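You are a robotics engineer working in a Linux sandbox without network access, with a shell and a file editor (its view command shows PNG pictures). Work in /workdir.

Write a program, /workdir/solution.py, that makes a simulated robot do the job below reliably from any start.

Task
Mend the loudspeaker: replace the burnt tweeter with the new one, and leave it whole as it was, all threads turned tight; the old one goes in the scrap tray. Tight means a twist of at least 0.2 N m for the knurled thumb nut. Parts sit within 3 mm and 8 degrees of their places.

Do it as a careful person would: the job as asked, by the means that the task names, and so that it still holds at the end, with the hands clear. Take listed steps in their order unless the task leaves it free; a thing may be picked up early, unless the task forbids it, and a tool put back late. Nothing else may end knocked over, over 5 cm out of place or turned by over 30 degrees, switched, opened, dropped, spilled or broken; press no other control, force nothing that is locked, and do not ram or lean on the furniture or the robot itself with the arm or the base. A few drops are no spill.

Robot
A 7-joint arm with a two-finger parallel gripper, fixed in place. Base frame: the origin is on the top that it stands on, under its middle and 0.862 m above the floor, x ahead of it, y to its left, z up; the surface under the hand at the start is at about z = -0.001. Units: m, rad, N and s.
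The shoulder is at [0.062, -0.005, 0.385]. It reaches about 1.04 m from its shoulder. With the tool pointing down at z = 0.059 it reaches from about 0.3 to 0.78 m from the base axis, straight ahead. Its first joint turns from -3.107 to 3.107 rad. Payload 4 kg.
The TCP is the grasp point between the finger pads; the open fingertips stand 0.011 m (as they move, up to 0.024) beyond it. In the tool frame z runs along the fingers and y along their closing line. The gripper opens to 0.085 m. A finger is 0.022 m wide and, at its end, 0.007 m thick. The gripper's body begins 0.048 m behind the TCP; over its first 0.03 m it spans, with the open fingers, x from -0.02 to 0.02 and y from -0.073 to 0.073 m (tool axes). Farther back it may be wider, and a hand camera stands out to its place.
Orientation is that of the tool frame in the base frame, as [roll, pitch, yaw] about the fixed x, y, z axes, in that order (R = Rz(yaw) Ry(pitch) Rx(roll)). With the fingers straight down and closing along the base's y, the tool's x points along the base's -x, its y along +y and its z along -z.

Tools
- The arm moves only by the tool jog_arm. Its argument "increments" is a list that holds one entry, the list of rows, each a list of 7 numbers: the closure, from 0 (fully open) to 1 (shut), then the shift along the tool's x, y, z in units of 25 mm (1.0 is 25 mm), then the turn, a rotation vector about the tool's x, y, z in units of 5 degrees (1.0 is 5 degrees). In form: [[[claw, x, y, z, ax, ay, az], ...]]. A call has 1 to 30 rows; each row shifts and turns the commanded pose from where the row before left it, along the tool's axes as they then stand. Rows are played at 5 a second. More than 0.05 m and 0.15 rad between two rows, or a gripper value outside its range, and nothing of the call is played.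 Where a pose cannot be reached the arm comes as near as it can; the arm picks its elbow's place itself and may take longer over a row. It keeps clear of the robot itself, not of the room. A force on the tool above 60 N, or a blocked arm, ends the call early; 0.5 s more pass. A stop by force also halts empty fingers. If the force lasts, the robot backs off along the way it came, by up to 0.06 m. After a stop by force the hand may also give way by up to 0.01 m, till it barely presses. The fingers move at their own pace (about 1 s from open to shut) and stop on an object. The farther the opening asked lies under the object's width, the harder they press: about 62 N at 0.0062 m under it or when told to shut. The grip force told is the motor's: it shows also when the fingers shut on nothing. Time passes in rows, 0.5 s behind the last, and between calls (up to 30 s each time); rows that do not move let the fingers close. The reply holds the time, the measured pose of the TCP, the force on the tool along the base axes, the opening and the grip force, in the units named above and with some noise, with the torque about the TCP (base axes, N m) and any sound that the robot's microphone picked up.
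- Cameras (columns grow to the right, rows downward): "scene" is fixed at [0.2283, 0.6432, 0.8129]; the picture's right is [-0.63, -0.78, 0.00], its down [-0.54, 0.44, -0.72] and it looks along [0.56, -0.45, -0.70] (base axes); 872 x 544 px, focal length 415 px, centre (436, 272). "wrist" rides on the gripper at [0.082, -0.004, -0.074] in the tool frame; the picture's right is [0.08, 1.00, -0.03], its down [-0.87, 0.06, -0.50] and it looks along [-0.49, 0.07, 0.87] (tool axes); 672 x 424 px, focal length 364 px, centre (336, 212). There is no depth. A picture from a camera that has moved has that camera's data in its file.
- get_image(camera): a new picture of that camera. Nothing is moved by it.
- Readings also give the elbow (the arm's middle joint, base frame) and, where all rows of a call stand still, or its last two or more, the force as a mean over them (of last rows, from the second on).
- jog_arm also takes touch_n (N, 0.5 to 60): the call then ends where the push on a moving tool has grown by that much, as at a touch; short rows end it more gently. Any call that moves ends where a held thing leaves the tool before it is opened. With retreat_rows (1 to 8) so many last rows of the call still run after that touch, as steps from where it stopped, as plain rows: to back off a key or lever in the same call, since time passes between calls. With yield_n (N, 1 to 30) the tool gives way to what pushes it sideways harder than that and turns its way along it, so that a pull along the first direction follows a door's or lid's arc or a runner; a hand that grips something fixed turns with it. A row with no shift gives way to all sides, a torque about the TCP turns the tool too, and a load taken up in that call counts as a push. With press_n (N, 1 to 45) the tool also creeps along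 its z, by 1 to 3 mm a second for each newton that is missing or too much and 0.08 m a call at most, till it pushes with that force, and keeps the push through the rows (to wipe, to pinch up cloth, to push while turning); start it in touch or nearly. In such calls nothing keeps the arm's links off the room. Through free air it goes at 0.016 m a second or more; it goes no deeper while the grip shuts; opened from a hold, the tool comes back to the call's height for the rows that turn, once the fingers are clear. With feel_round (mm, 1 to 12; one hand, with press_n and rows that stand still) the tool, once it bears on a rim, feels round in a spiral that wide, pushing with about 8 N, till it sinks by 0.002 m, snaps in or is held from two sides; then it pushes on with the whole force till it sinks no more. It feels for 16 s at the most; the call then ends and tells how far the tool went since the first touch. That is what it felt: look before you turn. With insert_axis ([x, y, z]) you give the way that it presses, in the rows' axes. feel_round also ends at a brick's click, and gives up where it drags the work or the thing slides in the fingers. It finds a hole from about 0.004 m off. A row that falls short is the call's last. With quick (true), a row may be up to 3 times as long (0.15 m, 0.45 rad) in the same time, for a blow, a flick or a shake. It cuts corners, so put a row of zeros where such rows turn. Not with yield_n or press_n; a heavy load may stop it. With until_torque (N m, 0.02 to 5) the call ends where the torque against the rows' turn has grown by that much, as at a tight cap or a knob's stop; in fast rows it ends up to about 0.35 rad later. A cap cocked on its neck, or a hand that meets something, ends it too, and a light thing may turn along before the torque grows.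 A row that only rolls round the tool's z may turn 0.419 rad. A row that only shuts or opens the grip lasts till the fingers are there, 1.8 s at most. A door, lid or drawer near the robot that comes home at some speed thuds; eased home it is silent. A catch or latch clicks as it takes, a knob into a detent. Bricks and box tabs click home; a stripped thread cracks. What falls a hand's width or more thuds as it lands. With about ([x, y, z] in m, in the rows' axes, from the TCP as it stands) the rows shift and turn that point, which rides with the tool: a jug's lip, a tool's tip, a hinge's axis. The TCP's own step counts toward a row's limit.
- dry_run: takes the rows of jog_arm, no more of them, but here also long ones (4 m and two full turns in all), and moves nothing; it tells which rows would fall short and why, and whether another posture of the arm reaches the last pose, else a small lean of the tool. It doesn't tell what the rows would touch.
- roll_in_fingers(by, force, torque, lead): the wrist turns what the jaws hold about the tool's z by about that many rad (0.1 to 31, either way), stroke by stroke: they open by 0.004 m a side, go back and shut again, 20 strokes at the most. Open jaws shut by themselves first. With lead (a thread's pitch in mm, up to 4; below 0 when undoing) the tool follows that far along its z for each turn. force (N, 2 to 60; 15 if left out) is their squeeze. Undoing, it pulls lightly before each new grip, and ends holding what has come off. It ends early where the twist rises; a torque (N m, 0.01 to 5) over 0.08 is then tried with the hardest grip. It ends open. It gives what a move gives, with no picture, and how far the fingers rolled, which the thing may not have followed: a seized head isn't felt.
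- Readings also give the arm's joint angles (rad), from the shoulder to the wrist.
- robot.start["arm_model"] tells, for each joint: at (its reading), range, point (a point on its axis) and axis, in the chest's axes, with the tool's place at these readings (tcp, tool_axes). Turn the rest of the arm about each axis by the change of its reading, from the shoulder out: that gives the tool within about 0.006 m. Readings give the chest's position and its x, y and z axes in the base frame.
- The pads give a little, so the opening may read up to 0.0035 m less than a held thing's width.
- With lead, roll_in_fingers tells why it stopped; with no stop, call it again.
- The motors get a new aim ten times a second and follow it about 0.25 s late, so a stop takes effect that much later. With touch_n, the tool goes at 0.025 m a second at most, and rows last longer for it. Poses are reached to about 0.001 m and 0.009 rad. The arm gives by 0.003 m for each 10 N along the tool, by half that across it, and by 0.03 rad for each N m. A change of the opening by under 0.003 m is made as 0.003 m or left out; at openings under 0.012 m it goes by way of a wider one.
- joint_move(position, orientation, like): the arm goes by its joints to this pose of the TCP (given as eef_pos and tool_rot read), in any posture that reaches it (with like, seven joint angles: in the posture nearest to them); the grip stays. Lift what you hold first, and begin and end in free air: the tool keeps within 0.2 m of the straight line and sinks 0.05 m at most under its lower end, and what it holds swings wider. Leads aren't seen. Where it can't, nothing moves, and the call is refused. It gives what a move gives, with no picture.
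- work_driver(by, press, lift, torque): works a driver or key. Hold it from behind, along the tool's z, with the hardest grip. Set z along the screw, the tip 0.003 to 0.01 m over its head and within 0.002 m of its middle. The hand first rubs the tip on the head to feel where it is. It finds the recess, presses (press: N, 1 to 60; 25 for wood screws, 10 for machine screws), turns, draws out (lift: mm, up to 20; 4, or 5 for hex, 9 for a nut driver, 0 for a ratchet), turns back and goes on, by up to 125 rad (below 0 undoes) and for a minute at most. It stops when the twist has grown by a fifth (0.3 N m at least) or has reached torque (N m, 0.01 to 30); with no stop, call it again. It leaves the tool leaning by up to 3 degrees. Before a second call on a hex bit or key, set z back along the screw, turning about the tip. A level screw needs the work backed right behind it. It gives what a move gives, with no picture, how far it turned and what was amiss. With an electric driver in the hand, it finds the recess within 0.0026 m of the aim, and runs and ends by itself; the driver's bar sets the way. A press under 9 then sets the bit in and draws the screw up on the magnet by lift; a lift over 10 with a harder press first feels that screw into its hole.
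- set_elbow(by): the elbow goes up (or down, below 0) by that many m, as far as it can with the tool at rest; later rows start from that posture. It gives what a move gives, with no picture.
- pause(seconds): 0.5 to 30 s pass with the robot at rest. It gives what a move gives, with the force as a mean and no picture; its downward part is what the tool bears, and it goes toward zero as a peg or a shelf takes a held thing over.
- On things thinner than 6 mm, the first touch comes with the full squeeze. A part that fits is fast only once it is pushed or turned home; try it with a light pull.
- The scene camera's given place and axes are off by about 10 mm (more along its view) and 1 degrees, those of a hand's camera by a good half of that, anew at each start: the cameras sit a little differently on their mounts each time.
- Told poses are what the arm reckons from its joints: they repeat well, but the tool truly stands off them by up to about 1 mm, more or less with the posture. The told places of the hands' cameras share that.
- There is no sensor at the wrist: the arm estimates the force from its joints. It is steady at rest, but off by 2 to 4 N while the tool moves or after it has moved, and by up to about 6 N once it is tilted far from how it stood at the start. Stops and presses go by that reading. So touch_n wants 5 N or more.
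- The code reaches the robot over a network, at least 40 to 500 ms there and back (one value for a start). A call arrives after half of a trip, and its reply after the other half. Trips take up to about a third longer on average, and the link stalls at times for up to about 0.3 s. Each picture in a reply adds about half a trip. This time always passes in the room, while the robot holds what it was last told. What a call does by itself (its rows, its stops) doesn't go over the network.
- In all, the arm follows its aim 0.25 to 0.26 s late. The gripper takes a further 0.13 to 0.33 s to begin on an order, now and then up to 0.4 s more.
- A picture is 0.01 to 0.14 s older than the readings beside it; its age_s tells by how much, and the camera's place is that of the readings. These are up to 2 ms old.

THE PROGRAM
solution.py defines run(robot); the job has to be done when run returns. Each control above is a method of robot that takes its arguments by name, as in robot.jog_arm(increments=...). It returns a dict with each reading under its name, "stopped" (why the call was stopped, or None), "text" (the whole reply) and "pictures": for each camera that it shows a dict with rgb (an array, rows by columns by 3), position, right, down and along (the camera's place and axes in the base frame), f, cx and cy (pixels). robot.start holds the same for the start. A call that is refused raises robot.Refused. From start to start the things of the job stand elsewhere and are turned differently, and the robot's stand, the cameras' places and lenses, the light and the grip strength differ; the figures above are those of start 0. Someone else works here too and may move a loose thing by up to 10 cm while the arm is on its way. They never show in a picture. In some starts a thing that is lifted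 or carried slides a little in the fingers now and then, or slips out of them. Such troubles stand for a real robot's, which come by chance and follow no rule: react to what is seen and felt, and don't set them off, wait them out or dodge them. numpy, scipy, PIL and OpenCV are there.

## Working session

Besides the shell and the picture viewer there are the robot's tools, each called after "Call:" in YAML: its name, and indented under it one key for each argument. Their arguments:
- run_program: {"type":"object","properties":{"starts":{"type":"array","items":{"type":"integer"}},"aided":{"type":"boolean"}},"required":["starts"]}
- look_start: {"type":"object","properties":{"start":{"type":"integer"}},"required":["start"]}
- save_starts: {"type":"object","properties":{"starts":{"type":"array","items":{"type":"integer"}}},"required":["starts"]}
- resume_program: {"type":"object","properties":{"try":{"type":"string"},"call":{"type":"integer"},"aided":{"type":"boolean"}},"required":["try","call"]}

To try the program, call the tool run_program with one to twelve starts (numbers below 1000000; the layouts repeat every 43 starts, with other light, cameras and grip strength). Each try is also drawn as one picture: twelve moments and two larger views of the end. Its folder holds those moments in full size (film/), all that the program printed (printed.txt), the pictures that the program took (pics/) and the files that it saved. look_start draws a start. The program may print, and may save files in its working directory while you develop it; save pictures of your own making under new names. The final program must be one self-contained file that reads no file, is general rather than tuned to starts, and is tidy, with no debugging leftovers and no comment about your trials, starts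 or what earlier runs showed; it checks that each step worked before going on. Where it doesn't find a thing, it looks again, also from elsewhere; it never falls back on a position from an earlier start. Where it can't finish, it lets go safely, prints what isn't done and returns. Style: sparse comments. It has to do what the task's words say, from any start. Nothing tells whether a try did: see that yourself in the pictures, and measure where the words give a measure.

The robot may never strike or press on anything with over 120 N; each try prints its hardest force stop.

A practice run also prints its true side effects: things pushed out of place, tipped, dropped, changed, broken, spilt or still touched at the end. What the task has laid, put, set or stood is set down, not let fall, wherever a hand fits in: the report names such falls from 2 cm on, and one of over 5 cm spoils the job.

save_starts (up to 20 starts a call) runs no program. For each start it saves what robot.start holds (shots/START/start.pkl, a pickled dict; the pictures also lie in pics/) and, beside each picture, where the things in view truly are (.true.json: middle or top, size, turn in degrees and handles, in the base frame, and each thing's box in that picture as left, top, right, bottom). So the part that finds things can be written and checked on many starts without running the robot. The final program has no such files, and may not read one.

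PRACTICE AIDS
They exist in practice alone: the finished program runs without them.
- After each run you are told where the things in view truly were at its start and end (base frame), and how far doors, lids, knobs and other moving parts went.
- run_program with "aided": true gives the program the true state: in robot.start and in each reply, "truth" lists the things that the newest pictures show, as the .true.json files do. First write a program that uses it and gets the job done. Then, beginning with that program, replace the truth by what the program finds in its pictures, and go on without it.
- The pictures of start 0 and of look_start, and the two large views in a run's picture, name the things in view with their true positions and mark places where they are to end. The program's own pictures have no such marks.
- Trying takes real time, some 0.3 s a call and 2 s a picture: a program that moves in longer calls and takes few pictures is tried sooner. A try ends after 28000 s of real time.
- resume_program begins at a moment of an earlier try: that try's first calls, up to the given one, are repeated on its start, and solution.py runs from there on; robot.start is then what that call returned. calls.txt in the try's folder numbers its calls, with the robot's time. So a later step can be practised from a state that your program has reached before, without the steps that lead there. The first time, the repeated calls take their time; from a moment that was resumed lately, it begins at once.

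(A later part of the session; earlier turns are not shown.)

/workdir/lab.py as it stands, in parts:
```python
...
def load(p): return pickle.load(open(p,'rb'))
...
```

```bash
cd /workdir && grep -v -E '^[0-9]+ ' runs/016_start5/log.txt | cut -c1-200 | head -130
```

```text
STEP finding the parts
cabinet 0.8779 [0.352,0.477,0.115] 0.0009
calib [0.349,0.482,0.112] 43.9458 [0.912,0.912,0.984] [0.0016,-0.0023,-0.0046] [0.0053,0.0041,-0.0097] 0.9525
search new tweeter [(0.89, array([0.2881, 0.3672, 0.018 ])), (0.34, array([0.3231, 0.3822, 0.018 ])), (0.28, array([0.1756, 0.3622, 0.018 ]))]
dome [129.7,92.6,60.6] [31.7,22.2,12.3]
track new tweeter moved [-1.2,1.5,-2.8] -0.0 q 0.91 0.81 ERR -0.0 -1.3 -1.9
board 0.001 [0.912,0.912,1.013] [96.9,74.,50.5]
tray 0.9537 9 [0.604,0.64,0.001] [53.8,54.5] ERR 2.6 -1.9 -2.0 yaw 0.0
STEP taking the thumb nuts off
track cabinet moved [-0.014,0.198,-0.151] -0.04 q 0.96 0.95 ERR -0.1 -0.6 -0.8 yaw -0.1
pull -0.14 0.003
grips thumb nut [0.08, 1.3, 1.3, 2.33, 2.33, 3.34, 3.77, 4.34, 5.38, 5.35, 6.01, 6.37]
track thumb nut moved [-1.194,0.144,-0.148] -0.0 q 0.99 1.00 ERR -0.0 -0.3 1.0
inhand thumb nut [-0.787,-0.153,1.213] [-0.008,0.916,0.] 1.00 ERR 0.4 -0.1 1.8
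inhand thumb nut [-0.7,-0.2,1.4] [0.005,0.28,-0.] 1.00 ERR -0.0 -0.6 1.7
track cabinet moved [-0.394,-0.443,0.532] 0.18 q 0.92 0.99 ERR 0.3 -0.9 -0.3 yaw 0.1
put thumb nut [-0.568,-0.158,0.94]
track thumb nut moved [-0.151,-0.104,0.001] -0.0 q 0.80 0.70 ERR 0.2 -0.3 -0.1
track cabinet moved [0.174,-0.221,-0.792] -0.05 q 0.92 0.93 ERR 0.5 -1.1 -1.1 yaw 0.0
pull 1.85 0.0032
grips thumb nut [0.08, 1.31, 1.31, 2.33, 2.33, 3.34, 3.34, 4.34, 4.38, 5.35, 6.01, 6.37]
track thumb nut moved [-0.357,0.183,-0.126] -0.0 q 0.98 1.00 ERR -0.3 -0.2 0.7
inhand thumb nut [-0.148,-0.39,1.161] [0.0158,0.0782,0.0001] 1.00 ERR 0.5 -0.2 0.8
inhand thumb nut [-0.138,0.079,0.78] [-0.002,0.502,-0.] 1.00 ERR -0.6 -0.9 0.8
track cabinet moved [-0.424,0.185,0.285] -0.0 q 0.93 0.98 ERR 0.1 -1.0 -0.8 yaw 0.0
put thumb nut [-0.5,0.1,1.4]
track thumb nut moved [0.041,-0.215,0.005] -0.0 q 0.94 0.88 ERR 0.0 -1.3 -0.6
STEP taking the bracket off
spot 0.2066 [0.357,0.309,0.001]
grips bracket [0.03, 1.11, 1.35, 2.44, 2.66, 3.79, 3.66, 4.18, 5.24, 5.07, 7.88, 14.94]
track bracket moved [0.185,0.15,-0.341] -0.37 q 0.73 0.80 ERR -0.3 -0.9 -0.0 yaw -0.3
inhand bracket [-0.8,-0.4,1.4] [-0.049,-0.553,-0.057] 0.96 ERR 0.4 -0.6 0.6 yaw -0.5
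inhand bracket [-0.476,-0.05,0.755] [-0.003,-0.308,0.049] 0.98 ERR -0.2 -0.5 0.4 yaw 0.1
put bracket [-0.1,0.3,2.9]
track bracket moved [-0.203,-0.339,0.78] 0.07 q 0.95 0.97 ERR -0.1 -0.9 -1.3 yaw 0.1
STEP putting the burnt tweeter in the tray
grips burnt tweeter [80.43, 60.68, 69.13, 41.02, 58.34, 21.67, 48.24, 2.89, 38.99, 0.5, 30.74, 0.61]
track burnt tweeter moved [0.111,0.064,-0.131] -0.0 q 0.98 0.86 ERR -0.4 -1.0 0.2
TROUBLE the burnt tweeter did not come up
grips burnt tweeter [80.43, 60.68, 69.13, 41.02, 58.34, 21.67, 48.24, 2.89, 38.99, 0.5, 30.74, 0.61]
track burnt tweeter moved [0.638,0.306,-0.134] -0.0 q 0.98 0.88 ERR 0.3 -0.7 0.1
TROUBLE the burnt tweeter did not come up
grips burnt tweeter [80.43, 60.68, 69.13, 41.02, 58.34, 21.67, 48.24, 2.89, 38.99, 0.5, 30.74, 0.61]
track burnt tweeter moved [-1.296,-0.535,-0.132] -0.0 q 0.98 0.84 ERR -0.0 -0.3 -0.0
inhand burnt tweeter [-0.4,-0.4,1.3] [0.,1.9,-0.] 0.97 ERR 0.2 -0.8 0.7
tray 0.9463 8 [0.603,0.641,0.001] [53.8,54.1] ERR 1.9 -0.5 -2.0 yaw 0.0
inhand burnt tweeter [0.085,0.193,0.581] [-0.,1.9,-0.] 0.90 ERR -0.8 -0.3 -0.5
put burnt tweeter [0.1,0.5,1.9]
track burnt tweeter moved [0.265,0.538,0.032] 0.0 q 0.71 0.75 ERR 0.2 -0.5 -1.8
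STEP fitting the new tweeter
grips new tweeter [0.33, 1.72, 0.15, 1.32, 0.24, 0.3, 0.34, 0.4, 0.44, 0.5, 0.55, 0.61]
track new tweeter moved [1.298,0.176,0.056] -0.0 q 0.85 0.84 ERR 1.3 -0.1 -1.7
inhand new tweeter [-0.195,-0.618,-0.909] [0.023,0.389,0.001] 0.62 ERR 1.6 -0.0 -1.9
inhand new tweeter [-0.7,0.2,-1.4] [-0.014,-0.395,0.002] 0.70 ERR -1.0 -1.3 -2.0
track cabinet moved [0.354,-0.193,0.312] -0.01 q 0.74 0.95 ERR 0.5 -1.2 -0.5 yaw 0.0
put new tweeter [-0.6,-0.7,-2.8]
track new tweeter moved [0.722,0.814,-0.136] -0.0 q 0.87 0.59 ERR 0.1 -1.1 0.5
TROUBLE the new tweeter is not where it was set down
grips new tweeter [0.01, 0.1, 0.1, 0.2, 0.2, 0.3, 0.3, 0.4, 0.4, 0.5, 0.52, 0.6]
track new tweeter moved [0.636,0.566,-0.195] 0.0 q 0.92 0.76 ERR -0.0 -1.3 0.5
inhand new tweeter [-1.6,-0.2,1.7] [0.,-4.4,0.] 0.81 ERR -0.1 -1.5 0.8
inhand new tweeter [-1.3,-0.2,1.4] [0.,-2.1,0.] 0.67 ERR 0.1 -0.4 1.0
track cabinet moved [-0.156,0.149,0.074] -0.01 q 0.84 0.98 ERR 0.3 -1.0 -0.4 yaw 0.0
put new tweeter [0.016,0.31,-0.169]
track new tweeter moved [0.033,0.214,-0.181] -0.0 q 0.91 0.67 ERR -0.2 -0.6 0.6
STEP fitting the bracket
grips bracket [0.03, 1.03, 1.44, 2.03, 2.75, 3.03, 3.75, 4.03, 5.27, 5.03, 7.91, 14.41]
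track bracket moved [-0.371,-0.51,0.827] 0.08 q 0.96 0.97 ERR -0.3 -1.1 -1.3 yaw 0.1
inhand bracket [0.6,-0.352,-1.211] [-0.015,-0.222,0.169] 1.00 ERR -0.9 -0.9 -1.3 yaw 0.1
inhand bracket [0.009,-0.304,-1.027] [0.008,-0.551,0.165] 0.94 ERR 1.0 -0.5 -1.4 yaw -0.3
track cabinet moved [0.513,-0.119,-0.098] 0.15 q 0.97 0.95 ERR 0.7 -1.0 -0.5 yaw 0.2
put bracket [-0.1,-0.5,-2.6]
track bracket moved [-0.758,0.686,-0.437] -0.14 q 0.73 0.76 ERR -0.6 -0.2 0.3 yaw 0.0
STEP fitting and tightening the thumb nuts
grips thumb nut [0.08, 1.3, 1.3, 2.33, 2.33, 3.34, 3.8, 4.34, 5.4, 5.35, 6.04, 6.37]
track thumb nut moved [-0.73,-0.353,-0.031] 0.0 q 0.91 0.80 ERR -0.0 -0.8 -0.3
inhand thumb nut [-0.344,0.029,0.362] [0.001,-0.142,-0.] 1.00 ERR -0.3 -1.4 0.4
inhand thumb nut [0.162,-0.08,0.064] [-0.002,1.102,0.] 1.00 ERR 0.4 -1.1 -0.2
track cabinet moved [-0.119,-0.383,0.189] -0.09 q 0.95 0.97 ERR 0.7 -1.5 -0.3 yaw 0.1
put thumb nut [-0.9,-0.2,-2.5]
grips thumb nut [0.08, 1.3, 1.3, 2.33, 2.33, 3.34, 3.34, 4.34, 4.43, 5.35, 6.04, 6.41]
track thumb nut moved [-5.6,-0.3,0.] 0.0 q 0.77 0.70 ERR 0.0 -0.9 -0.1
inhand thumb nut [-0.252,-0.05,0.553] [0.001,0.143,-0.001] 1.00 ERR 0.4 -0.2 0.5
inhand thumb nut [-0.55,-0.299,0.754] [0.008,0.701,-0.006] 1.00 ERR 0.5 -0.4 1.3
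track cabinet moved [-5.7,0.,-0.2] -0.41 q 0.79 1.00 ERR 0.3 -0.8 -0.5 yaw -0.3
put thumb nut [-9.1,-1.9,2.1]
TROUBLE the thumb nut is not between the fingers
grips thumb nut [0.04, 1.04, 1.04, 2.04, 2.04, 3.03, 3.04, 4.02, 4.04, 5.02, 5.03, 6.02]
track thumb nut moved [9.3,-0.8,0.] 0.0 q 0.16 0.03 ERR 61.7 -68.0 5.4
track cabinet moved [0.147,-0.212,-0.038] -0.03 q 0.74 0.99 ERR 0.4 -1.0 -0.5 yaw -0.4
search thumb nut [(0.81, array([0.393 , 0.4141, 0.001 ])), (0.72, array([0.418 , 0.5466, 0.1126])), (0.66, array([0.3005, 0.5416, 0.001 ]))]
track thumb nut moved [0.2,1.4,4.1] -0.0 q 0.59 0.69 ERR 1.2 -1.5 0.1 tilt 21
grips thumb nut [11.52, 18.21, 8.93, 18.88, 8.66, 17.73, 6.6, 15.19, 5.24, 12.46, 5.21, 9.93]
track thumb nut moved [3.6,-1.3,-0.] -0.0 q 0.44 0.20 ERR 4.9 -2.9 0.1 tilt 21
track cabinet moved [0.169,-0.103,0.01] -0.03 q 0.75 0.99 ERR 0.6 -1.1 -0.5 yaw -0.4
search thumb nut [(0.7, array([0.3932, 0.4155, 0.001 ])), (0.64, array([0.2782, 0.5855, 0.001 ])), (0.58, array([0.4857, 0.268 , 0.001 ]))]
track thumb nut moved [-0.3,-0.,5.2] -0.0 q 0.58 0.64 ERR 1.0 -1.6 1.2 tilt 21
track thumb nut moved [11.6,0.,-11.6] 0.0 q 0.44 0.28 ERR -23.2 71.5 -134.5
track thumb nut moved [4.5,-0.1,0.6] 0.0 q 0.50 0.29 ERR 98.2 -149.1 -3.4 tilt 21
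search thumb nut [(0.6, array([0.3971, 0.4142, 0.001 ])), (0.41, array([0.3846, 0.4117, 0.001 ])), (0.32, array([0.1221, 0.3692, 0.001 ]))]
track thumb nut moved [-4.4,1.3,4.5] 0.0 q 0.56 0.59 ERR 0.7 -1.5 0.6 tilt 21
search thumb nut [(0.78, array([0.4278, 0.5611, 0.1126])), (0.52, array([0.6028, 0.6236, 0.001 ])), (0.52, array([0.6578, 0.6111, 0.001 ]))]
track thumb nut moved [-6.9,-6.5,-6.9] -0.0 q 0.53 0.31 ERR 107.9 40.6 -18.3
track thumb nut moved [-0.3,0.9,-1.8] 0.0 q 0.51 0.41 ERR 210.5 207.4 -5.8 tilt 21
track thumb nut moved [3.7,2.8,-1.4] 0.0 q 0.51 0.45 ERR 269.5 196.9 -5.3 tilt 21
search thumb nut [(0.71, array([0.423 , 0.5423, 0.1126])), (0.67, array([0.3905, 0.4148, 0.001 ])), (0.53, array([0.443 , 0.2773, 0.001 ]))]
track thumb nut moved [-3.,10.,-7.] 0.0 q 0.49 0.33 ERR 107.0 38.3 -18.3
track thumb nut moved [2.7,0.8,3.5] -0.0 q 0.60 0.66 ERR 1.2 -1.5 -0.4 tilt 21
grips thumb nut [11.72, 18.34, 9.1, 18.89, 8.82, 17.97, 6.81, 15.46, 5.4, 12.81, 5.26, 10.17]
track thumb nut moved [-7.7,6.7,0.] -0.0 q 0.45 0.42 ERR -6.5 5.3 -0.4 tilt 21
track cabinet moved [-0.139,0.243,-0.002] 0.03 q 0.73 0.99 ERR 0.5 -0.9 -0.5 yaw -0.4
search thumb nut [(0.7, array([0.3932, 0.418 , 0.001 ])), (0.61, array([0.2732, 0.583 , 0.001 ])), (0.6, array([0.4857, 0.268 , 0.001 ]))]
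track thumb nut moved [-0.1,-2.6,4.1] 0.0 q 0.59 0.55 ERR 1.1 -1.5 0.2 tilt 21
track thumb nut moved [15.5,1.9,-11.5] 0.0 q 0.42 0.35 ERR -24.3 70.9 -134.4
track thumb nut moved [-0.3,0.7,-13.3] -0.0 q 0.47 0.31 ERR 93.5 -148.2 -17.2 tilt 21
search thumb nut [(0.58, array([0.3995, 0.4144, 0.001 ])), (0.33, array([0.1195, 0.3669, 0.001 ])), (0.31, array([0.2845, 0.4719, 0.001 ]))]
track thumb nut moved [-6.3,1.2,4.5] 0.0 q 0.53 0.62 ERR 1.2 -1.4 0.6 tilt 21
search thumb nut [(0.7, array([0.4276, 0.5614, 0.1126])), (0.55, array([0.6026, 0.6239, 0.001 ]))]
track thumb nut moved [-6.3,-6.5,-7.] 0.0 q 0.53 0.35 ERR 108.3 40.9 -18.4
track thumb nut moved [2.1,-1.2,1.] 0.0 q 0.50 0.40 ERR 212.7 205.7 -2.9 tilt 21
search thumb nut [(0.72, array([0.4229, 0.5426, 0.1126])), (0.66, array([0.3904, 0.4151, 0.001 ])), (0.55, array([0.4329, 0.2601, 0.001 ]))]
track thumb nut moved [-3.,9.9,-6.6] 0.0 q 0.49 0.33 ERR 106.9 38.4 -17.9
track thumb nut moved [2.7,0.3,2.9] 0.0 q 0.61 0.64 ERR 1.1 -1.6 -1.1 tilt 21
track thumb nut moved [11.5,-3.8,-21.5] 0.0 q 0.50 0.30 ERR 52.4 -160.7 -25.4 tilt 21
search thumb nut [(0.75, array([0.4115, 0.5582, 0.1126]))]
track thumb nut moved [7.7,-4.6,-6.2] 0.0 q 0.57 0.34 ERR 106.2 39.5 -17.5
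search thumb nut [(0.77, array([0.4157, 0.5455, 0.1126])), (0.7, array([0.4932, 0.2605, 0.001 ])), (0.67, array([0.4857, 0.2705, 0.001 ]))]
track thumb nut moved [3.7,7.2,-6.8] 0.0 q 0.51 0.33 ERR 106.4 38.7 -18.2
track thumb nut moved [-5.6,7.3,-2.5] -0.0 q 0.41 0.30 ERR 95.7 -149.2 -6.4 tilt 21
track thumb nut moved [0.5,-2.3,-5.1] -0.0 q 0.45 0.30 ERR 94.3 -148.8 -9.1 tilt 21
```

```bash
cd /workdir && cat lg.py; grep -n -E 'put thumb|TROUBLE|feel' runs/016_start5/log.txt | cut -c1-260 | head -20
```

```text
import sys,re,glob
d=sorted(glob.glob('runs/*'))[-1] if sys.argv[1]=='-' else glob.glob(f'runs/{sys.argv[1]}')[0]
a,b=(int(sys.argv[2]),int(sys.argv[3])) if len(sys.argv)>2 else (0,9999)
seen=set();n=0
for l in open(d+'/log.txt'):
    l=l.strip();m=re.match(r'(\d+) ',l)
    if m: n=int(m[1])
    if ' PIC' in l:
        it=l.split('PIC')[1].strip().split(' | ');l=f'{n} PIC '+'|'.join(i for i in it if i not in seen);seen=set(it)
    l=re.sub(r'j3/7 \S+ \S+|jog_ |the force on the tool.*','',l).replace(', ',',');l=re.sub(r'(?<![0-9])0\.','.',l)
    if a<=n<=b and not re.match('chest|elbow|joint|clock|eef|tool_|ft_|wrist_|gripper|mean',l): print(l[:230])
102:put thumb nut [-0.568,-0.158,0.94]
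174:put thumb nut [-0.5,0.1,1.4]
217:TROUBLE the burnt tweeter did not come up
229:TROUBLE the burnt tweeter did not come up
279:TROUBLE the new tweeter is not where it was set down
345:266 556.5 jog_ 3 press=8 feel_=3 [0.3171, 0.5133, 0.1545] F [1.68, 1.0, 7.31] Tz -0.09 w 0.0235 42.4 j3/7 -0.595 0.412  {'the tool went since the first touch': [-0.0009, -0.0002, -0.0004]}
346:put thumb nut [-0.9,-0.2,-2.5]
392:307 667.9 jog_ 3 press=8 feel_=3 [0.3657, 0.4436, 0.1553] F [0.88, -0.09, 8.32] Tz -0.16 w 0.0231 42.4 j3/7 0.199 0.89 stopped in row 3: it sank and bears again, or is held from two sides;  {'the tool went since the first touch': [-0.0026, -0.0013, -0.004]
393:put thumb nut [-9.1,-1.9,2.1]
399:TROUBLE the thumb nut is not between the fingers
802:TROUBLE the thumb nut was not found
1187:TROUBLE the thumb nut was not found
1511:TROUBLE the thumb nut was not found
1711:TROUBLE the thumb nut was not found
1906:TROUBLE the thumb nut was not found
```

```bash
cd /workdir && grep -n -E 'feel' runs/016_start0/log.txt runs/016_start23/log.txt| cut -c1-330 | head -20; grep -v -E '^[0-9]+ ' runs/016_start23/log.txt | cut -c1-200 | head -70; grep -v -E '^[0-9]+ ' runs/016_start28/log.txt | cut -c1-200 | head -30
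```

```text
runs/016_start0/log.txt:339:260 475.3 jog_ 3 press=8 feel_=3 [0.5199, 0.0489, 0.1607] F [-0.58, -2.06, 6.19] Tz 0.01 w 0.026 62.0 j3/7 -0.216 -1.215  {'the tool went since the first touch': [-0.0013, 0.0026, -0.0006]}
runs/016_start0/log.txt:391:306 578.7 jog_ 3 press=8 feel_=3 [0.534, -0.05, 0.1613] F [-1.27, -2.05, 6.37] Tz -0.08 w 0.026 61.2 j3/7 -0.267 -1.011 stopped in row 3: it sank and bears again, or is held from two sides;  {'the tool went since the first touch': [-0.0003, -0.0007, -0.0062]}
STEP finding the parts
cabinet 0.7418 [0.179,0.593,0.115] 0.001
calib [0.183,0.588,0.114] -114.578 [1.038,1.038,0.996] [-0.0031,0.0005,-0.0079] [-0.0072,0.0039,0.0018] 0.9633
search new tweeter [(0.92, array([0.2005, 0.802 , 0.0188])), (0.51, array([0.1855, 0.7745, 0.0188])), (0.37, array([0.198 , 0.597 , 0.1284]))]
dome [121.9,96.9,72.7] [30.1,23.5,16.4]
track new tweeter moved [1.195,-0.677,-1.175] 0.0 q 0.89 0.76 ERR 0.7 -0.7 -2.4
board 0.0035 [1.038,1.038,1.008] [100.6,83.4,51.9]
tray 0.9554 10 [0.038,0.314,0.003] [49.7,57.2] ERR -1.4 -1.2 -2.5 yaw -0.4
STEP taking the thumb nuts off
track cabinet moved [-1.202,0.513,-0.024] 0.39 q 0.48 0.88 ERR 0.1 -0.0 -1.5 yaw -0.2
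pull 3.65 0.0013
pull 0.51 0.0026
grips thumb nut [0.04, 1.27, 1.26, 2.29, 2.29, 3.3, 3.3, 4.3, 4.31, 5.31, 5.32, 6.33]
track thumb nut moved [-0.193,0.75,-0.01] -0.0 q 0.96 0.97 ERR 0.2 -0.7 -0.9
inhand thumb nut [-0.117,0.526,0.789] [-0.016,0.501,-0.001] 1.00 ERR 0.7 -1.3 -0.6
inhand thumb nut [-0.386,0.052,0.672] [0.003,0.45,-0.] 1.00 ERR 1.2 -0.9 -0.5
track cabinet moved [0.289,-0.055,-0.101] -0.15 q 0.71 0.96 ERR 0.2 -1.0 -1.6 yaw -0.3
put thumb nut [-0.578,0.476,1.129]
track thumb nut moved [-0.128,-0.404,0.041] 0.0 q 0.89 0.90 ERR 0.4 -1.3 -1.6
track cabinet moved [-0.451,0.625,0.012] -0.02 q 0.73 0.99 ERR -0.3 -0.4 -1.6 yaw -0.4
pull 3.93 0.0
pull 4.1 0.0018
pull 1.3 0.0032
grips thumb nut [0.04, 1.26, 1.26, 2.29, 2.29, 3.3, 3.3, 4.3, 4.31, 5.32, 5.34, 6.33]
track thumb nut moved [1.173,0.709,-0.033] -0.0 q 0.96 1.00 ERR 0.7 -0.4 -1.0
inhand thumb nut [-0.373,0.334,0.454] [-0.013,0.275,0.001] 0.75 ERR 0.7 -1.0 -0.3
inhand thumb nut [-0.092,0.248,0.077] [-0.006,0.485,0.001] 0.96 ERR 1.2 -0.7 -0.6
track cabinet moved [1.179,-0.228,-0.094] -0.04 q 0.28 0.88 ERR 0.8 -1.6 -1.7 yaw -0.4
track cabinet moved [0.078,0.784,-0.098] 0.81 q 0.88 0.92 ERR 1.4 -1.3 -1.7 yaw -0.5
inhand thumb nut [-0.659,0.252,0.618] [-0.0045,-0.0071,0.0006] 0.96 ERR 0.5 -0.8 -0.7
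track cabinet moved [-0.616,-0.184,-0.02] 0.08 q 0.27 0.87 ERR 0.9 -1.5 -1.7 yaw -0.5
track cabinet moved [-1.9,0.9,-0.1] 0.82 q 0.89 0.93 ERR 1.2 -1.1 -1.8 yaw -0.5
inhand thumb nut [-0.434,0.391,0.574] [-0.007,0.138,0.001] 0.96 ERR 0.7 -0.2 -0.8
track cabinet moved [0.249,-0.66,-0.072] -0.09 q 0.28 0.88 ERR 1.4 -1.8 -1.9 yaw -0.6
track cabinet moved [-1.7,1.,-0.1] 0.79 q 0.90 0.93 ERR 1.2 -0.8 -1.8 yaw -0.6
put thumb nut [0.567,0.306,1.194]
track thumb nut moved [-0.207,-0.831,0.053] 0.0 q 0.88 0.82 ERR 0.5 -1.6 -1.9
STEP taking the bracket off
spot 0.3241 [0.181,0.291,0.003]
grips bracket [0.03, 1.03, 1.5, 5.33, 2.3, 7.07, 3.77, 9.75, 6.44, 12.31, 8.99, 13.92]
track bracket moved [-1.5,0.2,-0.2] 0.38 q 0.84 0.85 ERR 0.1 -1.4 -1.2 yaw -0.2
inhand bracket [-1.18,0.375,1.182] [-0.005,-0.033,-0.282] 0.98 ERR -0.1 -1.0 -1.0 yaw -0.2
inhand bracket [-0.872,0.194,0.846] [0.03,0.059,-0.242] 0.97 ERR 0.9 -1.2 -0.3 yaw -0.1
put bracket [1.1,0.7,2.1]
track bracket moved [-0.717,-0.793,0.673] 0.67 q 0.98 1.00 ERR 0.6 -1.0 -2.2 yaw 0.1
STEP putting the burnt tweeter in the tray
grips burnt tweeter [0.01, 0.11, 0.11, 0.22, 0.21, 0.32, 0.31, 0.42, 0.43, 0.52, 0.53, 0.62]
track burnt tweeter moved [-0.68,-0.535,-0.06] -0.0 q 0.90 0.73 ERR 0.8 -1.1 -1.0
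inhand burnt tweeter [-0.9,0.4,-1.5] [-0.,-8.3,-0.] 0.38 ERR 0.5 -1.1 -0.9
tray 0.9249 11 [0.039,0.314,0.003] [48.1,56.8] ERR -0.4 -1.2 -2.5 yaw 2.0
inhand burnt tweeter [-1.4,0.4,2.4] [-0.031,0.569,0.001] 0.68 ERR 1.5 -0.9 -0.3 tilt 1
put burnt tweeter [-0.4,0.1,2.]
track burnt tweeter moved [1.09,-1.171,0.007] -0.0 q 0.75 0.63 ERR 2.3 -1.9 -2.3
TROUBLE the burnt tweeter is not where it was set down
grips burnt tweeter [0.02, 0.12, 0.12, 0.23, 0.22, 0.34, 0.32, 0.44, 0.42, 0.54, 0.52, 0.64]
track burnt tweeter moved [0.872,-1.073,-0.034] -0.0 q 0.72 0.53 ERR 2.0 -1.8 -2.4
track cabinet moved [-0.055,-0.207,-0.053] 0.04 q 0.97 1.00 ERR 1.2 -1.1 -1.9 yaw -0.5
search burnt tweeter [(0.56, array([0.1682, 0.2967, 0.0176])), (0.5, array([-0.1118,  0.3817,  0.0176])), (0.49, array([0.0707, 0.3442, 0.0176]))]
track burnt tweeter moved [6.7,-1.5,-7.2] 0.0 q 0.51 0.23 ERR 137.9 -19.7 -13.5
search burnt tweeter [(0.5, array([0.1831, 0.7759, 0.0176])), (0.34, array([0.1956, 0.6209, 0.1281]))]
search burnt tweeter [(0.54, array([0.1685, 0.2952, 0.0176])), (0.46, array([-0.1115,  0.3677,  0.0176])), (0.44, array([0.011 , 0.3452, 0.0176]))]
track burnt tweeter moved [6.3,-0.,-7.5] 0.0 q 0.51 0.22 ERR 137.8 -19.8 -13.9
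search burnt tweeter [(0.52, array([-0.1276,  0.4446,  0.0176])), (0.51, array([-0.1376,  0.4371,  0.0176])), (0.49, array([0.1324, 0.5096, 0.1281]))]
track burnt tweeter moved [-7.7,-14.,3.4] 0.0 q 0.44 0.33 ERR -172.2 115.5 -2.9
track burnt tweeter moved [-7.4,-6.2,-19.9] -0.0 q 0.50 0.36 ERR -181.9 115.9 -26.3
search burnt tweeter [(0.41, array([0.1859, 0.3078, 0.0176])), (0.38, array([0.1484, 0.4428, 0.1281]))]
search burnt tweeter [(0.55, array([0.1657, 0.2942, 0.0176])), (0.49, array([0.0732, 0.2892, 0.0176]))]
track burnt tweeter moved [8.9,0.2,-8.4] 0.0 q 0.52 0.25 ERR 137.6 -20.6 -14.7
search burnt tweeter [(0.5, array([0.1806, 0.7809, 0.0176])), (0.37, array([0.2856, 0.6009, 0.0176])), (0.36, array([0.4181, 0.8984, 0.0176]))]
track burnt tweeter moved [0.8,1.9,-12.4] 0.0 q 0.49 0.32 ERR 144.4 467.8 -18.7
STEP finding the parts
cabinet 0.801 [0.32,0.569,0.115] 0.0011
calib [0.321,0.574,0.116] -119.7286 [1.098,1.098,1.042] [0.0058,-0.0026,-0.0081] [0.0032,0.0077,-0.0058] 0.9575
search new tweeter [(0.32, array([0.2876, 0.6148, 0.1305]))]
search new tweeter [(0.71, array([0.1984, 0.6237, 0.0159])), (0.62, array([-0.0091,  0.5262,  0.0159])), (0.48, array([0.2784, 0.6162, 0.1305]))]
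dome [97.4,70.7,40.5] [17.7,10.9,4.]
track new tweeter moved [1.7,4.,-10.7] -0.0 q 0.58 0.52 ERR -1.9 -0.3 -8.7
dome [77.8,60.9,32.4] [44.9,31.2,14.]
track new tweeter moved [-4.7,-3.,-5.9] 0.0 q 0.46 0.33 ERR -215.8 -104.8 -3.8
search new tweeter [(0.47, array([0.352 , 0.5453, 0.1305])), (0.35, array([0.277 , 0.3278, 0.0159])), (0.34, array([0.302 , 0.4528, 0.1305]))]
search new tweeter [(0.41, array([0.0831, 0.3203, 0.0159])), (0.37, array([0.0881, 0.3803, 0.0159])), (0.35, array([0.0631, 0.2278, 0.0159]))]
search new tweeter [(0.42, array([0.2351, 0.6323, 0.0159])), (0.38, array([0.3751, 0.6148, 0.0159])), (0.33, array([0.2501, 0.6598, 0.0159]))]
search new tweeter [(0.55, array([0.1984, 0.6262, 0.0159])), (0.52, array([0.2809, 0.5862, 0.1305])), (0.4, array([0.2309, 0.7337, 0.0159]))]
dome [95.7,70.3,38.8] [16.4,9.1,3.6]
track new tweeter moved [3.1,0.7,-5.8] -0.0 q 0.60 0.57 ERR -0.5 -1.2 -3.7
dome [45.8,26.,8.] [48.9,38.1,22.3]
search new tweeter []
search new tweeter [(0.38, array([0.3306, 0.3928, 0.0159])), (0.38, array([0.3081, 0.3853, 0.0159])), (0.38, array([0.1281, 0.3803, 0.0159]))]
search new tweeter [(0.48, array([0.3326, 0.5848, 0.1305])), (0.48, array([0.2426, 0.7998, 0.0159])), (0.42, array([0.2801, 0.8423, 0.0159]))]
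search new tweeter [(0.69, array([0.2034, 0.6262, 0.0159])), (0.68, array([0.0034, 0.5287, 0.0159])), (0.49, array([-0.0216,  0.4887,  0.0159]))]
dome [103.1,75.3,42.8] [15.2,9.8,4.2]
track new tweeter moved [-2.1,0.5,-6.8] 0.0 q 0.60 0.51 ERR -0.7 -1.3 -4.8
dome [78.,60.,32.5] [38.3,26.4,10.9]
track new tweeter moved [-16.5,-5.4,-5.9] -0.0 q 0.27 0.29 ERR -215.1 -104.8 -3.8
search new tweeter [(0.64, array([0.352 , 0.5453, 0.1305])), (0.48, array([0.372 , 0.5328, 0.1305])), (0.46, array([0.367 , 0.5678, 0.1305]))]
dome [22.3,15.3,6.9] [24.9,16.8,7.4]
search new tweeter [(0.46, array([-0.0069,  0.4503,  0.0159])), (0.43, array([-0.0019,  0.4603,  0.0159])), (0.4, array([0.2256, 0.4328, 0.1305]))]
TROUBLE the new tweeter was not found
search new tweeter []
search new tweeter [(0.64, array([-0.0091,  0.5262,  0.0159])), (0.63, array([0.1984, 0.6237, 0.0159])), (0.47, array([0.2784, 0.6162, 0.1305]))]
```

```bash
cd /workdir && python3 lg.py 016_start5 256 320
```

```text
256 523.5 1  [.3477,.5506,.1846] F [1.16,.64,1.04] Tz -.31 w .0376 .1 
257 524.5 1  [.3476,.5506,.1607] F [1.6,.6,.5] Tz -.24 w .0376 .1 
258 527.6 11 touch=8 [.3471,.5503,.1401] F [1.2,1.9,1.4] Tz -.14 w .0376 .0 
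259 529.2 1  [.347,.5503,.1401] F [1.12,1.93,1.5] Tz -.15 w .0235 43.2 
260 531.5 7 touch=12 [.3467,.5506,.1658] F [-1.2,.9,-.5] Tz -.26 w .0235 43.4 
261 PIC knurl [.347,.552,.145] -86 0
inhand thumb nut [-.344,.029,.362] [.001,-.142,-.] 1.00 ERR -.3 -1.4 .4
262 534.7 9  [.3184,.514,.1872] F [3.0,1.9,-.3] Tz -.22 w .0235 43.1 
263 PIC knurl [.318,.515,.167] -41 0
inhand thumb nut [.162,-.08,.064] [-.002,1.102,.] 1.00 ERR .4 -1.1 -.2
track cabinet moved [-.119,-.383,.189] -.09 q .95 .97 ERR .7 -1.5 -.3 yaw .1
264 536.2 1  [.3175,.5136,.1702] F [1.0,.0,-.1] Tz -.09 w .0235 43.0 
265 539.1 10 touch=5 [.3179,.5135,.1549] F [2.3,1.9,-.4] Tz -.1 w .0235 43.5  stopped in row 10: 
266 556.5 3 press=8 feel_=3 [.3171,.5133,.1545] F [1.68,1.0,7.31] Tz -.09 w .0235 42.4   {'the tool went since the first touch': [-.0009,-.0002,-.0004]}
put thumb nut [-.9,-.2,-2.5]
267 560.0 9 until=.5 [.3164,.5148,.1543] F [8.5,3.3,9.5] Tz -.16 w .0235 42.4 
268 561.9 1  [.3164,.5147,.1542] F [2.29,.45,1.64] Tz -.15 w .0304 .0 
269 562.9 1  [.3129,.5134,.1504] F [3.5,1.6,1.7] Tz -.04 w .0304 1.2 
270 568.2 13  [.3115,.5132,.1501] F [1.2,.2,1.7] Tz -.1 w .0304 .1 
271 569.8 1  [.3121,.5122,.1505] F [1.43,-.76,1.86] Tz -.11 w .0235 42.7 
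272 574.9 13 until=.5 [.3135,.51,.15] F [2.0,-7.0,-1.9] Tz -.27 w .0235 42.4 
273 577.1 1  [.3135,.5101,.1501] F [2.47,-1.17,-1.63] Tz -.28 w .0312 .1 
274 578.2 1  [.3115,.5124,.1496] F [1.9,.1,-1.1] Tz -.23 w .0312 .2 
275 583.1 13  [.3125,.5132,.1502] F [.4,.8,1.2] Tz -.23 w .0312 .2 
276 584.8 1  [.3114,.5144,.1499] F [.12,1.62,.14] Tz -.21 w .0235 42.9 
277 589.6 13 until=.5 [.3128,.513,.1493] F [3.6,1.4,.8] Tz -.12 w .0235 42.5 
278 591.1 1  [.3119,.513,.1496] F [2.51,1.56,.94] Tz -.14 w .0312 .0 
279 592.1 1  [.312,.513,.1496] F [1.3,1.4,1.2] Tz -.12 w .0312 .0 
280 597.0 13  [.3124,.5139,.1497] F [.4,1.9,2.5] Tz -.21 w .0312 .0 
281 598.6 1  [.3111,.5141,.1493] F [.68,3.79,.52] Tz -.19 w .0235 42.1 
282 603.5 13 until=.5 [.3129,.5128,.1489] F [.1,3.4,.1] Tz -.26 w .0235 42.7 
283 605.0 1  [.3122,.5126,.1491] F [1.44,2.6,-.47] Tz -.31 w .0312 .0 
284 606.0 1  [.312,.5126,.1478] F [.6,1.3,-.6] Tz -.28 w .0312 .0 
285 610.9 13  [.3116,.5134,.1491] F [-1.5,1.3,1.7] Tz -.16 w .0308 .0 
286 612.5 1  [.3117,.5141,.1477] F [-.45,1.46,.74] Tz -.14 w .0231 43.2 
287 617.4 13 until=.5 [.3129,.513,.1479] F [-.1,3.0,-.2] Tz -.22 w .0231 43.0 
288 618.8 1  [.312,.513,.1481] F [.6,2.45,.36] Tz -.25 w .0312 .0 
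289 619.9 1  [.312,.513,.1471] F [-1.2,2.1,1.8] Tz -.2 w .0312 .0 
290 624.7 13  [.3116,.5136,.1482] F [-.9,.6,1.6] Tz -.22 w .0308 .1 
291 626.4 1  [.312,.5139,.1476] F [.11,2.76,.58] Tz -.2 w .0231 42.4 
292 631.9 13 until=.5 [.3126,.5129,.1476] F [3.8,3.0,-1.1] Tz -.13 w .0231 43.0 
293 633.6 1  [.3117,.5124,.1477] F [3.11,2.49,-.94] Tz -.18 w .0312 .1 
294 634.8 2  [.3122,.5133,.1776] F [-.3,.6,-.3] Tz -.16 w .0312 .1 
grips thumb nut [.08,1.3,1.3,2.33,2.33,3.34,3.34,4.34,4.43,5.35,6.04,6.41]
295 639.9 19  [.4115,.4771,.1783] F [.9,.9,.9] Tz -.09 w .0851 .1 
296 PIC books [.388,.525,.069] -136 0|new t [.343,.481,.116] -8 0|tweet [.343,.481,.12] -136 0|knurl [.313,.514,.131] -88 0|knurl [.412,.479,.12] -176 0
track thumb nut moved [-5.6,-.3,.] .0 q .77 .70 ERR .0 -.9 -.1
297 642.3 1  [.4112,.4771,.1784] F [1.51,.68,.96] Tz -.15 w .0372 .2 
298 643.3 1  [.4059,.4769,.1541] F [1.2,2.4,2.0] Tz -.2 w .0372 .1 
299 646.3 11 touch=8 [.4058,.477,.1355] F [.8,.3,4.2] Tz -.12 w .0376 .5 
300 648.0 1  [.4072,.4773,.1367] F [.17,.6,4.54] Tz -.13 w .0231 42.4 
301 650.2 7 touch=12 [.4063,.477,.1603] F [2.0,.4,-1.5] Tz -.16 w .0231 43.0 
302 PIC knurl [.408,.48,.143] -174 0
inhand thumb nut [-.252,-.05,.553] [.001,.143,-.001] 1.00 ERR .4 -.2 .5
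303 653.4 9  [.3741,.4452,.1781] F [2.5,3.1,-.8] Tz -.15 w .0231 42.9 
304 PIC knurl [.373,.449,.16] -125 0
inhand thumb nut [-.55,-.299,.754] [.008,.701,-.006] 1.00 ERR .5 -.4 1.3
track cabinet moved [-5.7,.,-.2] -.41 q .79 1.00 ERR .3 -.8 -.5 yaw -.3
305 655.0 1  [.3685,.4446,.16] F [-.5,1.6,1.6] Tz -.16 w .0231 42.6 
306 656.5 10 touch=5 [.3684,.4445,.1595] F [-.1,1.0,1.5] Tz -.13 w .0231 43.0  stopped in row 4: 
307 667.9 3 press=8 feel_=3 [.3657,.4436,.1553] F [.88,-.09,8.32] Tz -.16 w .0231 42.4  stopped in row 3: it sank and bears again,or is held from two sides;  {'the tool went since the first touch': [-.0026,-.0013,-.004]}
put thumb nut [-9.1,-1.9,2.1]
308 671.6 8 until=.5 [.3661,.4444,.1554] F [1.2,1.7,2.7] Tz -.18 w .0231 42.8 
309 673.0 1  [.3663,.444,.1553] F [1.56,1.42,1.74] Tz -.18 w .0312 .1 
310 674.1 1  [.3749,.4488,.1563] F [-.9,1.2,-.6] Tz -.16 w .0312 .0 
311 678.8 13  [.3753,.449,.1566] F [1.9,-.4,.2] Tz -.23 w .0312 .0   {'heard': 'thud'}
312 680.7 1  [.3746,.4491,.156] F [2.15,-.68,.49] Tz -.25 w .004 39.8 
TROUBLE the thumb nut is not between the fingers
313 682.1 1  [.3746,.4491,.156] F [2.18,-.73,.37] Tz -.25 w .018 .0 
314 683.5 3  [.3745,.4487,.1974] F [.6,1.3,-.7] Tz -.17 w .018 .0 
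grips thumb nut [.04,1.04,1.04,2.04,2.04,3.03,3.04,4.02,4.04,5.02,5.03,6.02]
315 687.5 13  [.3658,.4467,.202] F [1.9,1.8,1.2] Tz -.22 w .0851 .0 
316 PIC tweet [.344,.481,.12] -136 0|knurl [.392,.417,.012] 61 21
track thumb nut moved [9.3,-.8,.] .0 q .16 .03 ERR 61.7 -68.0 5.4
317 690.5 8  [.3059,.4055,.2057] F [1.9,1.4,-.9] Tz .02 w .0851 .1 
318 PIC scrap [.601,.642,.007] 122
track cabinet moved [.147,-.212,-.038] -.03 q .74 .99 ERR .4 -1.0 -.5 yaw -.4
319 692.8 5  [.3212,.3622,.3222] F [.2,.2,.7] Tz -.16 w .0851 .0 
320 PIC 
search thumb nut [(.81,array([.393 ,.4141,.001 ])),(.72,array([.418 ,.5466,.1126])),(.66,array([.3005,.5416,.001 ]))]
```

```bash
cd /workdir && python3 lg.py 016_start5 165 215
```

```text
165 PIC tweet [.358,.31,.034] 134 0|scrap [.601,.642,.007] 122
inhand bracket [-.476,-.05,.755] [-.003,-.308,.049] .98 ERR -.2 -.5 .4 yaw .1
166 365.0 1  [.357,.3088,.0279] F [-.9,.8,-1.0] Tz -.08 w .0513 42.0 
167 366.6 6 touch=5 [.3569,.3091,.0255] F [.2,1.9,2.1] Tz -.06 w .0513 41.5  stopped in row 4: 
168 368.1 4 touch=5 [.3567,.3092,.0255] F [.3,2.5,.6] Tz -.11 w .0513 42.2  stopped in row 3: 
put bracket [-.1,.3,2.9]
169 369.5 1  [.3568,.3093,.0255] F [.68,2.78,.59] Tz -.09 w .0651 .0 
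170 371.3 5  [.3576,.3091,.0705] F [.0,.5,-.6] Tz -.17 w .0651 .1 
171 PIC tweet [.357,.31,.007] 134 0
track bracket moved [-.203,-.339,.78] .07 q .95 .97 ERR -.1 -.9 -1.3 yaw .1
STEP putting the burnt tweeter in the tray
grips burnt tweeter [80.43,60.68,69.13,41.02,58.34,21.67,48.24,2.89,38.99,.5,30.74,.61]
172 375.4 11  [.3449,.4729,.1887] F [-.3,-1.2,-.6] Tz -.16 w .0851 .1 
173 PIC scrap [.601,.642,.007] 122 |scrap [.601,.642,.015] 122 0
track burnt tweeter moved [.111,.064,-.131] -.0 q .98 .86 ERR -.4 -1.0 .2
174 377.6 1  [.3449,.4727,.1883] F [-.16,-1.26,-.8] Tz -.14 w .0484 .0 
175 378.6 1  [.3452,.4728,.1636] F [.3,.2,-1.1] Tz -.17 w .0484 .0 
176 381.4 10 touch=8 [.3446,.4728,.1428] F [1.6,.3,.5] Tz -.22 w .0484 .0 
177 383.1 1  [.3441,.4729,.1433] F [.55,1.07,.49] Tz -.28 w .0343 43.0 
178 384.9 7 touch=12 [.3449,.4729,.1626] F [.2,.5,.6] Tz -.39 w .0 15.3  stopped in row 6: the held thing left the tool; the commanded pose is
TROUBLE the burnt tweeter did not come up
179 386.9 1  [.345,.4729,.1626] F [.93,.45,.74] Tz -.32 w .0484 .0 
180 388.4 3  [.3451,.4732,.1973] F [1.2,.4,-1.7] Tz -.22 w .0484 .0 
grips burnt tweeter [80.43,60.68,69.13,41.02,58.34,21.67,48.24,2.89,38.99,.5,30.74,.61]
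181 390.0 2  [.3431,.4724,.1888] F [.3,.3,1.4] Tz -.24 w .0851 .2 
182 PIC burnt [.349,.483,.116] -135 0
track burnt tweeter moved [.638,.306,-.134] -.0 q .98 .88 ERR .3 -.7 .1
183 392.4 1  [.3432,.4724,.1889] F [.35,.29,1.33] Tz -.24 w .0484 .0 
184 393.4 1  [.344,.4728,.1636] F [-.6,-.4,.6] Tz -.2 w .0484 .0 
185 396.5 11 touch=8 [.3437,.4733,.1429] F [.5,1.4,1.6] Tz -.2 w .0484 .0 
186 398.1 1  [.3439,.4732,.1433] F [.55,1.39,1.67] Tz -.2 w .0341 42.7 
187 400.4 7 touch=12 [.3442,.473,.1698] F [.2,-.2,-2.3] Tz -.27 w .0 18.0  stopped in row 7: the held thing left the tool; the commanded pose is
TROUBLE the burnt tweeter did not come up
188 402.5 1  [.3442,.4728,.1694] F [.24,-.18,-2.36] Tz -.24 w .0484 .1 
189 403.7 2  [.3445,.4733,.1978] F [.0,.7,-.6] Tz -.39 w .0484 .1 
grips burnt tweeter [80.43,60.68,69.13,41.02,58.34,21.67,48.24,2.89,38.99,.5,30.74,.61]
190 405.9 2  [.3438,.473,.1886] F [-.4,.5,.3] Tz -.25 w .0851 .1 
191 PIC burnt [.348,.482,.116] -126 0
track burnt tweeter moved [-1.296,-.535,-.132] -.0 q .98 .84 ERR -.0 -.3 -.0
192 408.0 1  [.3438,.4729,.1885] F [-.37,.53,.36] Tz -.26 w .0484 .1 
193 409.1 1  [.3426,.4722,.1634] F [1.4,.8,.6] Tz -.21 w .0484 .1 
194 411.9 10 touch=8 [.3422,.4727,.1436] F [1.3,.0,2.0] Tz -.22 w .0484 .1 
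195 413.7 1  [.3421,.4727,.1436] F [1.25,-.02,2.14] Tz -.2 w .0343 42.2 
196 416.0 7 touch=12 [.3426,.472,.1693] F [.0,1.7,-.8] Tz -.4 w .0343 43.1 
197 PIC burnt [.348,.482,.141] -126 0
inhand burnt tweeter [-.4,-.4,1.3] [.,1.9,-.] .97 ERR .2 -.8 .7
198 418.7 7  [.5107,.5144,.2132] F [-1.1,-.1,-1.0] Tz -.29 w .0343 43.1 
199 PIC burnt [.515,.519,.184] -135 11
tray .9463 8 [.603,.641,.001] [53.8,54.1] ERR 1.9 -.5 -2.0 yaw .0
200 422.5 8  [.5945,.6344,.0812] F [-.6,.4,-.3] Tz -.36 w .0343 42.8 
201 PIC burnt [.603,.642,.054] -141 0
inhand burnt tweeter [.085,.193,.581] [-.,1.9,-.] .90 ERR -.8 -.3 -.5
202 424.0 1  [.595,.6357,.059] F [.1,.6,.3] Tz -.32 w .0343 43.0 
203 426.2 6 touch=5 [.5952,.6345,.0527] F [-1.4,.3,.1] Tz -.37 w .0343 43.1  stopped in row 6: 
put burnt tweeter [.1,.5,1.9]
204 428.6 1  [.5944,.6335,.0515] F [-.75,.66,-.35] Tz -.36 w .0484 .0 
205 430.6 6  [.5948,.6337,.097] F [-.5,2.0,.7] Tz -.23 w .0484 .0 
206 PIC burnt [.603,.643,.025] -141 0
track burnt tweeter moved [.265,.538,.032] .0 q .71 .75 ERR .2 -.5 -1.8
STEP fitting the new tweeter
grips new tweeter [.33,1.72,.15,1.32,.24,.3,.34,.4,.44,.5,.55,.61]
207 437.6 26  [.284,.3673,.0885] F [2.1,.6,.6] Tz -.17 w .0596 .0 
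208 PIC scrap [.601,.642,.007] 122
track new tweeter moved [1.298,.176,.056] -.0 q .85 .84 ERR 1.3 -.1 -1.7
209 439.8 1  [.2842,.3675,.0888] F [2.06,.62,.5] Tz -.16 w .0484 .1 
210 440.9 1  [.2849,.3684,.0636] F [.5,.6,2.4] Tz -.11 w .0484 .1 
211 443.9 11 touch=8 [.2849,.3681,.0437] F [-.3,1.2,.9] Tz -.14 w .0484 .0 
212 445.6 1  [.2852,.3686,.0451] F [-.01,.85,2.34] Tz -.22 w .0343 42.5 
213 447.8 7 touch=12 [.2855,.3687,.0699] F [-.9,.1,-3.1] Tz -.22 w .0343 43.0 
214 PIC new t [.287,.369,.046] 132 0
inhand new tweeter [-.195,-.618,-.909] [.023,.389,.001] .62 ERR 1.6 -.0 -1.9
215 453.8 23  [.3498,.4841,.1708] F [1.2,2.1,-2.9] Tz -.21 w .0343 42.5 
```

```bash
cd /workdir && ls runs/016_start5 | grep -v pkl | head; sed -n '264,271p' runs/016_start5/calls.txt | cut -c1-900; python3 lg.py 016_start0 257 268
```

```text
bare.png
calls.txt
film
film.png
log.txt
pics
printed.txt
solution.py
264 536.2 s jog_arm
265 539.1 s jog_arm
266 556.5 s jog_arm
267 560.0 s jog_arm
268 561.9 s jog_arm
269 562.9 s jog_arm
270 568.2 s jog_arm
271 569.8 s jog_arm
257 PIC knurl [.521,.045,.172] 60 0
inhand thumb nut [-.02,-.067,-.607] [-.,-.927,-.] 1.00 ERR .3 .6 .4
track cabinet moved [-.056,.178,-.048] -.03 q .54 1.00 ERR .2 .2 -.0 yaw .5
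258 455.6 1  [.5208,.0469,.175] F [.8,-2.1,-.2] Tz -.12 w .026 61.7 
259 458.1 10 touch=5 [.5211,.0462,.1612] F [.3,-.9,-1.3] Tz -.11 w .026 61.8  stopped in row 9: 
260 475.3 3 press=8 feel_=3 [.5199,.0489,.1607] F [-.58,-2.06,6.19] Tz .01 w .026 62.0   {'the tool went since the first touch': [-.0013,.0026,-.0006]}
put thumb nut [-1.2,2.8,-1.3]
261 476.8 1  [.5197,.0503,.1615] F [1.19,-1.87,-.27] Tz .05 w .0332 .0 
262 477.6 1  [.5209,.0469,.1628] F [1.1,-2.4,-.2] Tz .04 w .0332 .2 
263 481.1 9  [.5216,.0471,.1627] F [1.8,-3.0,-.1] Tz -.11 w .0332 .0 
264 482.7 1  [.5215,.0471,.1626] F [1.05,-2.34,-.29] Tz -.1 w .026 61.8 
265 487.1 13 until=.5 [.5212,.0487,.162] F [-3.4,.3,-2.4] Tz -.03 w .026 61.4 
266 489.0 1  [.5212,.0487,.162] F [-.85,-1.63,-1.53] Tz -.06 w .0329 .1 
267 489.8 1  [.5214,.0474,.162] F [1.6,-1.7,-1.1] Tz -.07 w .0329 .0 
268 494.3 13  [.5215,.0462,.1623] F [.8,-1.9,.3] Tz .0 w .0329 .2 
```

```bash
cd /workdir && python3 - <<'E'
import pickle,glob
d=pickle.load(open('runs/016_start5/p263.pkl','rb'))
print(d['state']['text']); print(d['text'][:1500])
E
grep -rh -o -E "the commanded pose is.{0,200}" runs/00*/log.txt runs/00*/printed.txt runs/01*/printed.txt 2>/dev/null | sort | uniq -c | sort -rn | head -5; grep -rh "first touch" runs/0*/log.txt | cut -c1-300 | head -20
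```

```text
clock: 534.7
eef_pos: [0.3184, 0.514, 0.1872]
tool_rot: [-3.141, 0.003, 1.901]
ft_force: [3.0, 1.9, -0.3]
wrist_torque: [-0.38, 0.47, -0.22]
gripper_width: 0.0235
gripper_force: 43.1
joint angles: [0.794, 0.934, -0.632, 1.292, 0.564, 1.096, 0.414]
elbow: [0.2999, 0.2351, 0.638]
joints allow a turn about the tool's z of: [4.538, -2.967]
chest position: [0.0001, 0.0, 0.3848]
chest axes: [[1.0, 0.0, 0.0], [0.0, 1.0, 0.0], [0.0, 0.0, 1.0]]
taken
      1 the commanded pose is now the measured one'}
      1 the commanded pose is  {'stopped in row 6': 'the held thing left the tool; the commanded pose is now the measured one'}
      1 the commanded pose is  {'stopped in row 2': 'the held thing left the tool; the commanded pose is now the measured one'}
2 414.5 jog_ 3 press=8 feel_=3 [0.5224, 0.0471, 0.1659] F [-0.85, 1.31, 6.57] Tz -0.15 w 0.0 47.1 j3/7 -0.92 1.271  {'the tool went since the first touch': [0.002, 0.0006, 0.0]}
the tool went since the first touch: [0.002, 0.0006, 0.0]
46 520.3 jog_ 3 press=8 feel_=3 [0.5352, -0.0511, 0.1648] F [-1.0, -0.94, 5.3] Tz -0.09 w 0.026 62.0 j3/7 -0.173 2.41 stopped in row 3: it sank and bears again, or is held from two sides;  {'the tool went since the first touch': [-0.0012, -0.0007, -0.0065], 'stopped in row 3': 'it sank and bears aga
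the tool went since the first touch: [-0.0012, -0.0007, -0.0065]
260 475.3 jog_ 3 press=8 feel_=3 [0.5199, 0.0489, 0.1607] F [-0.58, -2.06, 6.19] Tz 0.01 w 0.026 62.0 j3/7 -0.216 -1.215  {'the tool went since the first touch': [-0.0013, 0.0026, -0.0006]}
306 578.7 jog_ 3 press=8 feel_=3 [0.534, -0.05, 0.1613] F [-1.27, -2.05, 6.37] Tz -0.08 w 0.026 61.2 j3/7 -0.267 -1.011 stopped in row 3: it sank and bears again, or is held from two sides;  {'the tool went since the first touch': [-0.0003, -0.0007, -0.0062]}
266 556.5 jog_ 3 press=8 feel_=3 [0.3171, 0.5133, 0.1545] F [1.68, 1.0, 7.31] Tz -0.09 w 0.0235 42.4 j3/7 -0.595 0.412  {'the tool went since the first touch': [-0.0009, -0.0002, -0.0004]}
307 667.9 jog_ 3 press=8 feel_=3 [0.3657, 0.4436, 0.1553] F [0.88, -0.09, 8.32] Tz -0.16 w 0.0231 42.4 j3/7 0.199 0.89 stopped in row 3: it sank and bears again, or is held from two sides;  {'the tool went since the first touch': [-0.0026, -0.0013, -0.004]}
```

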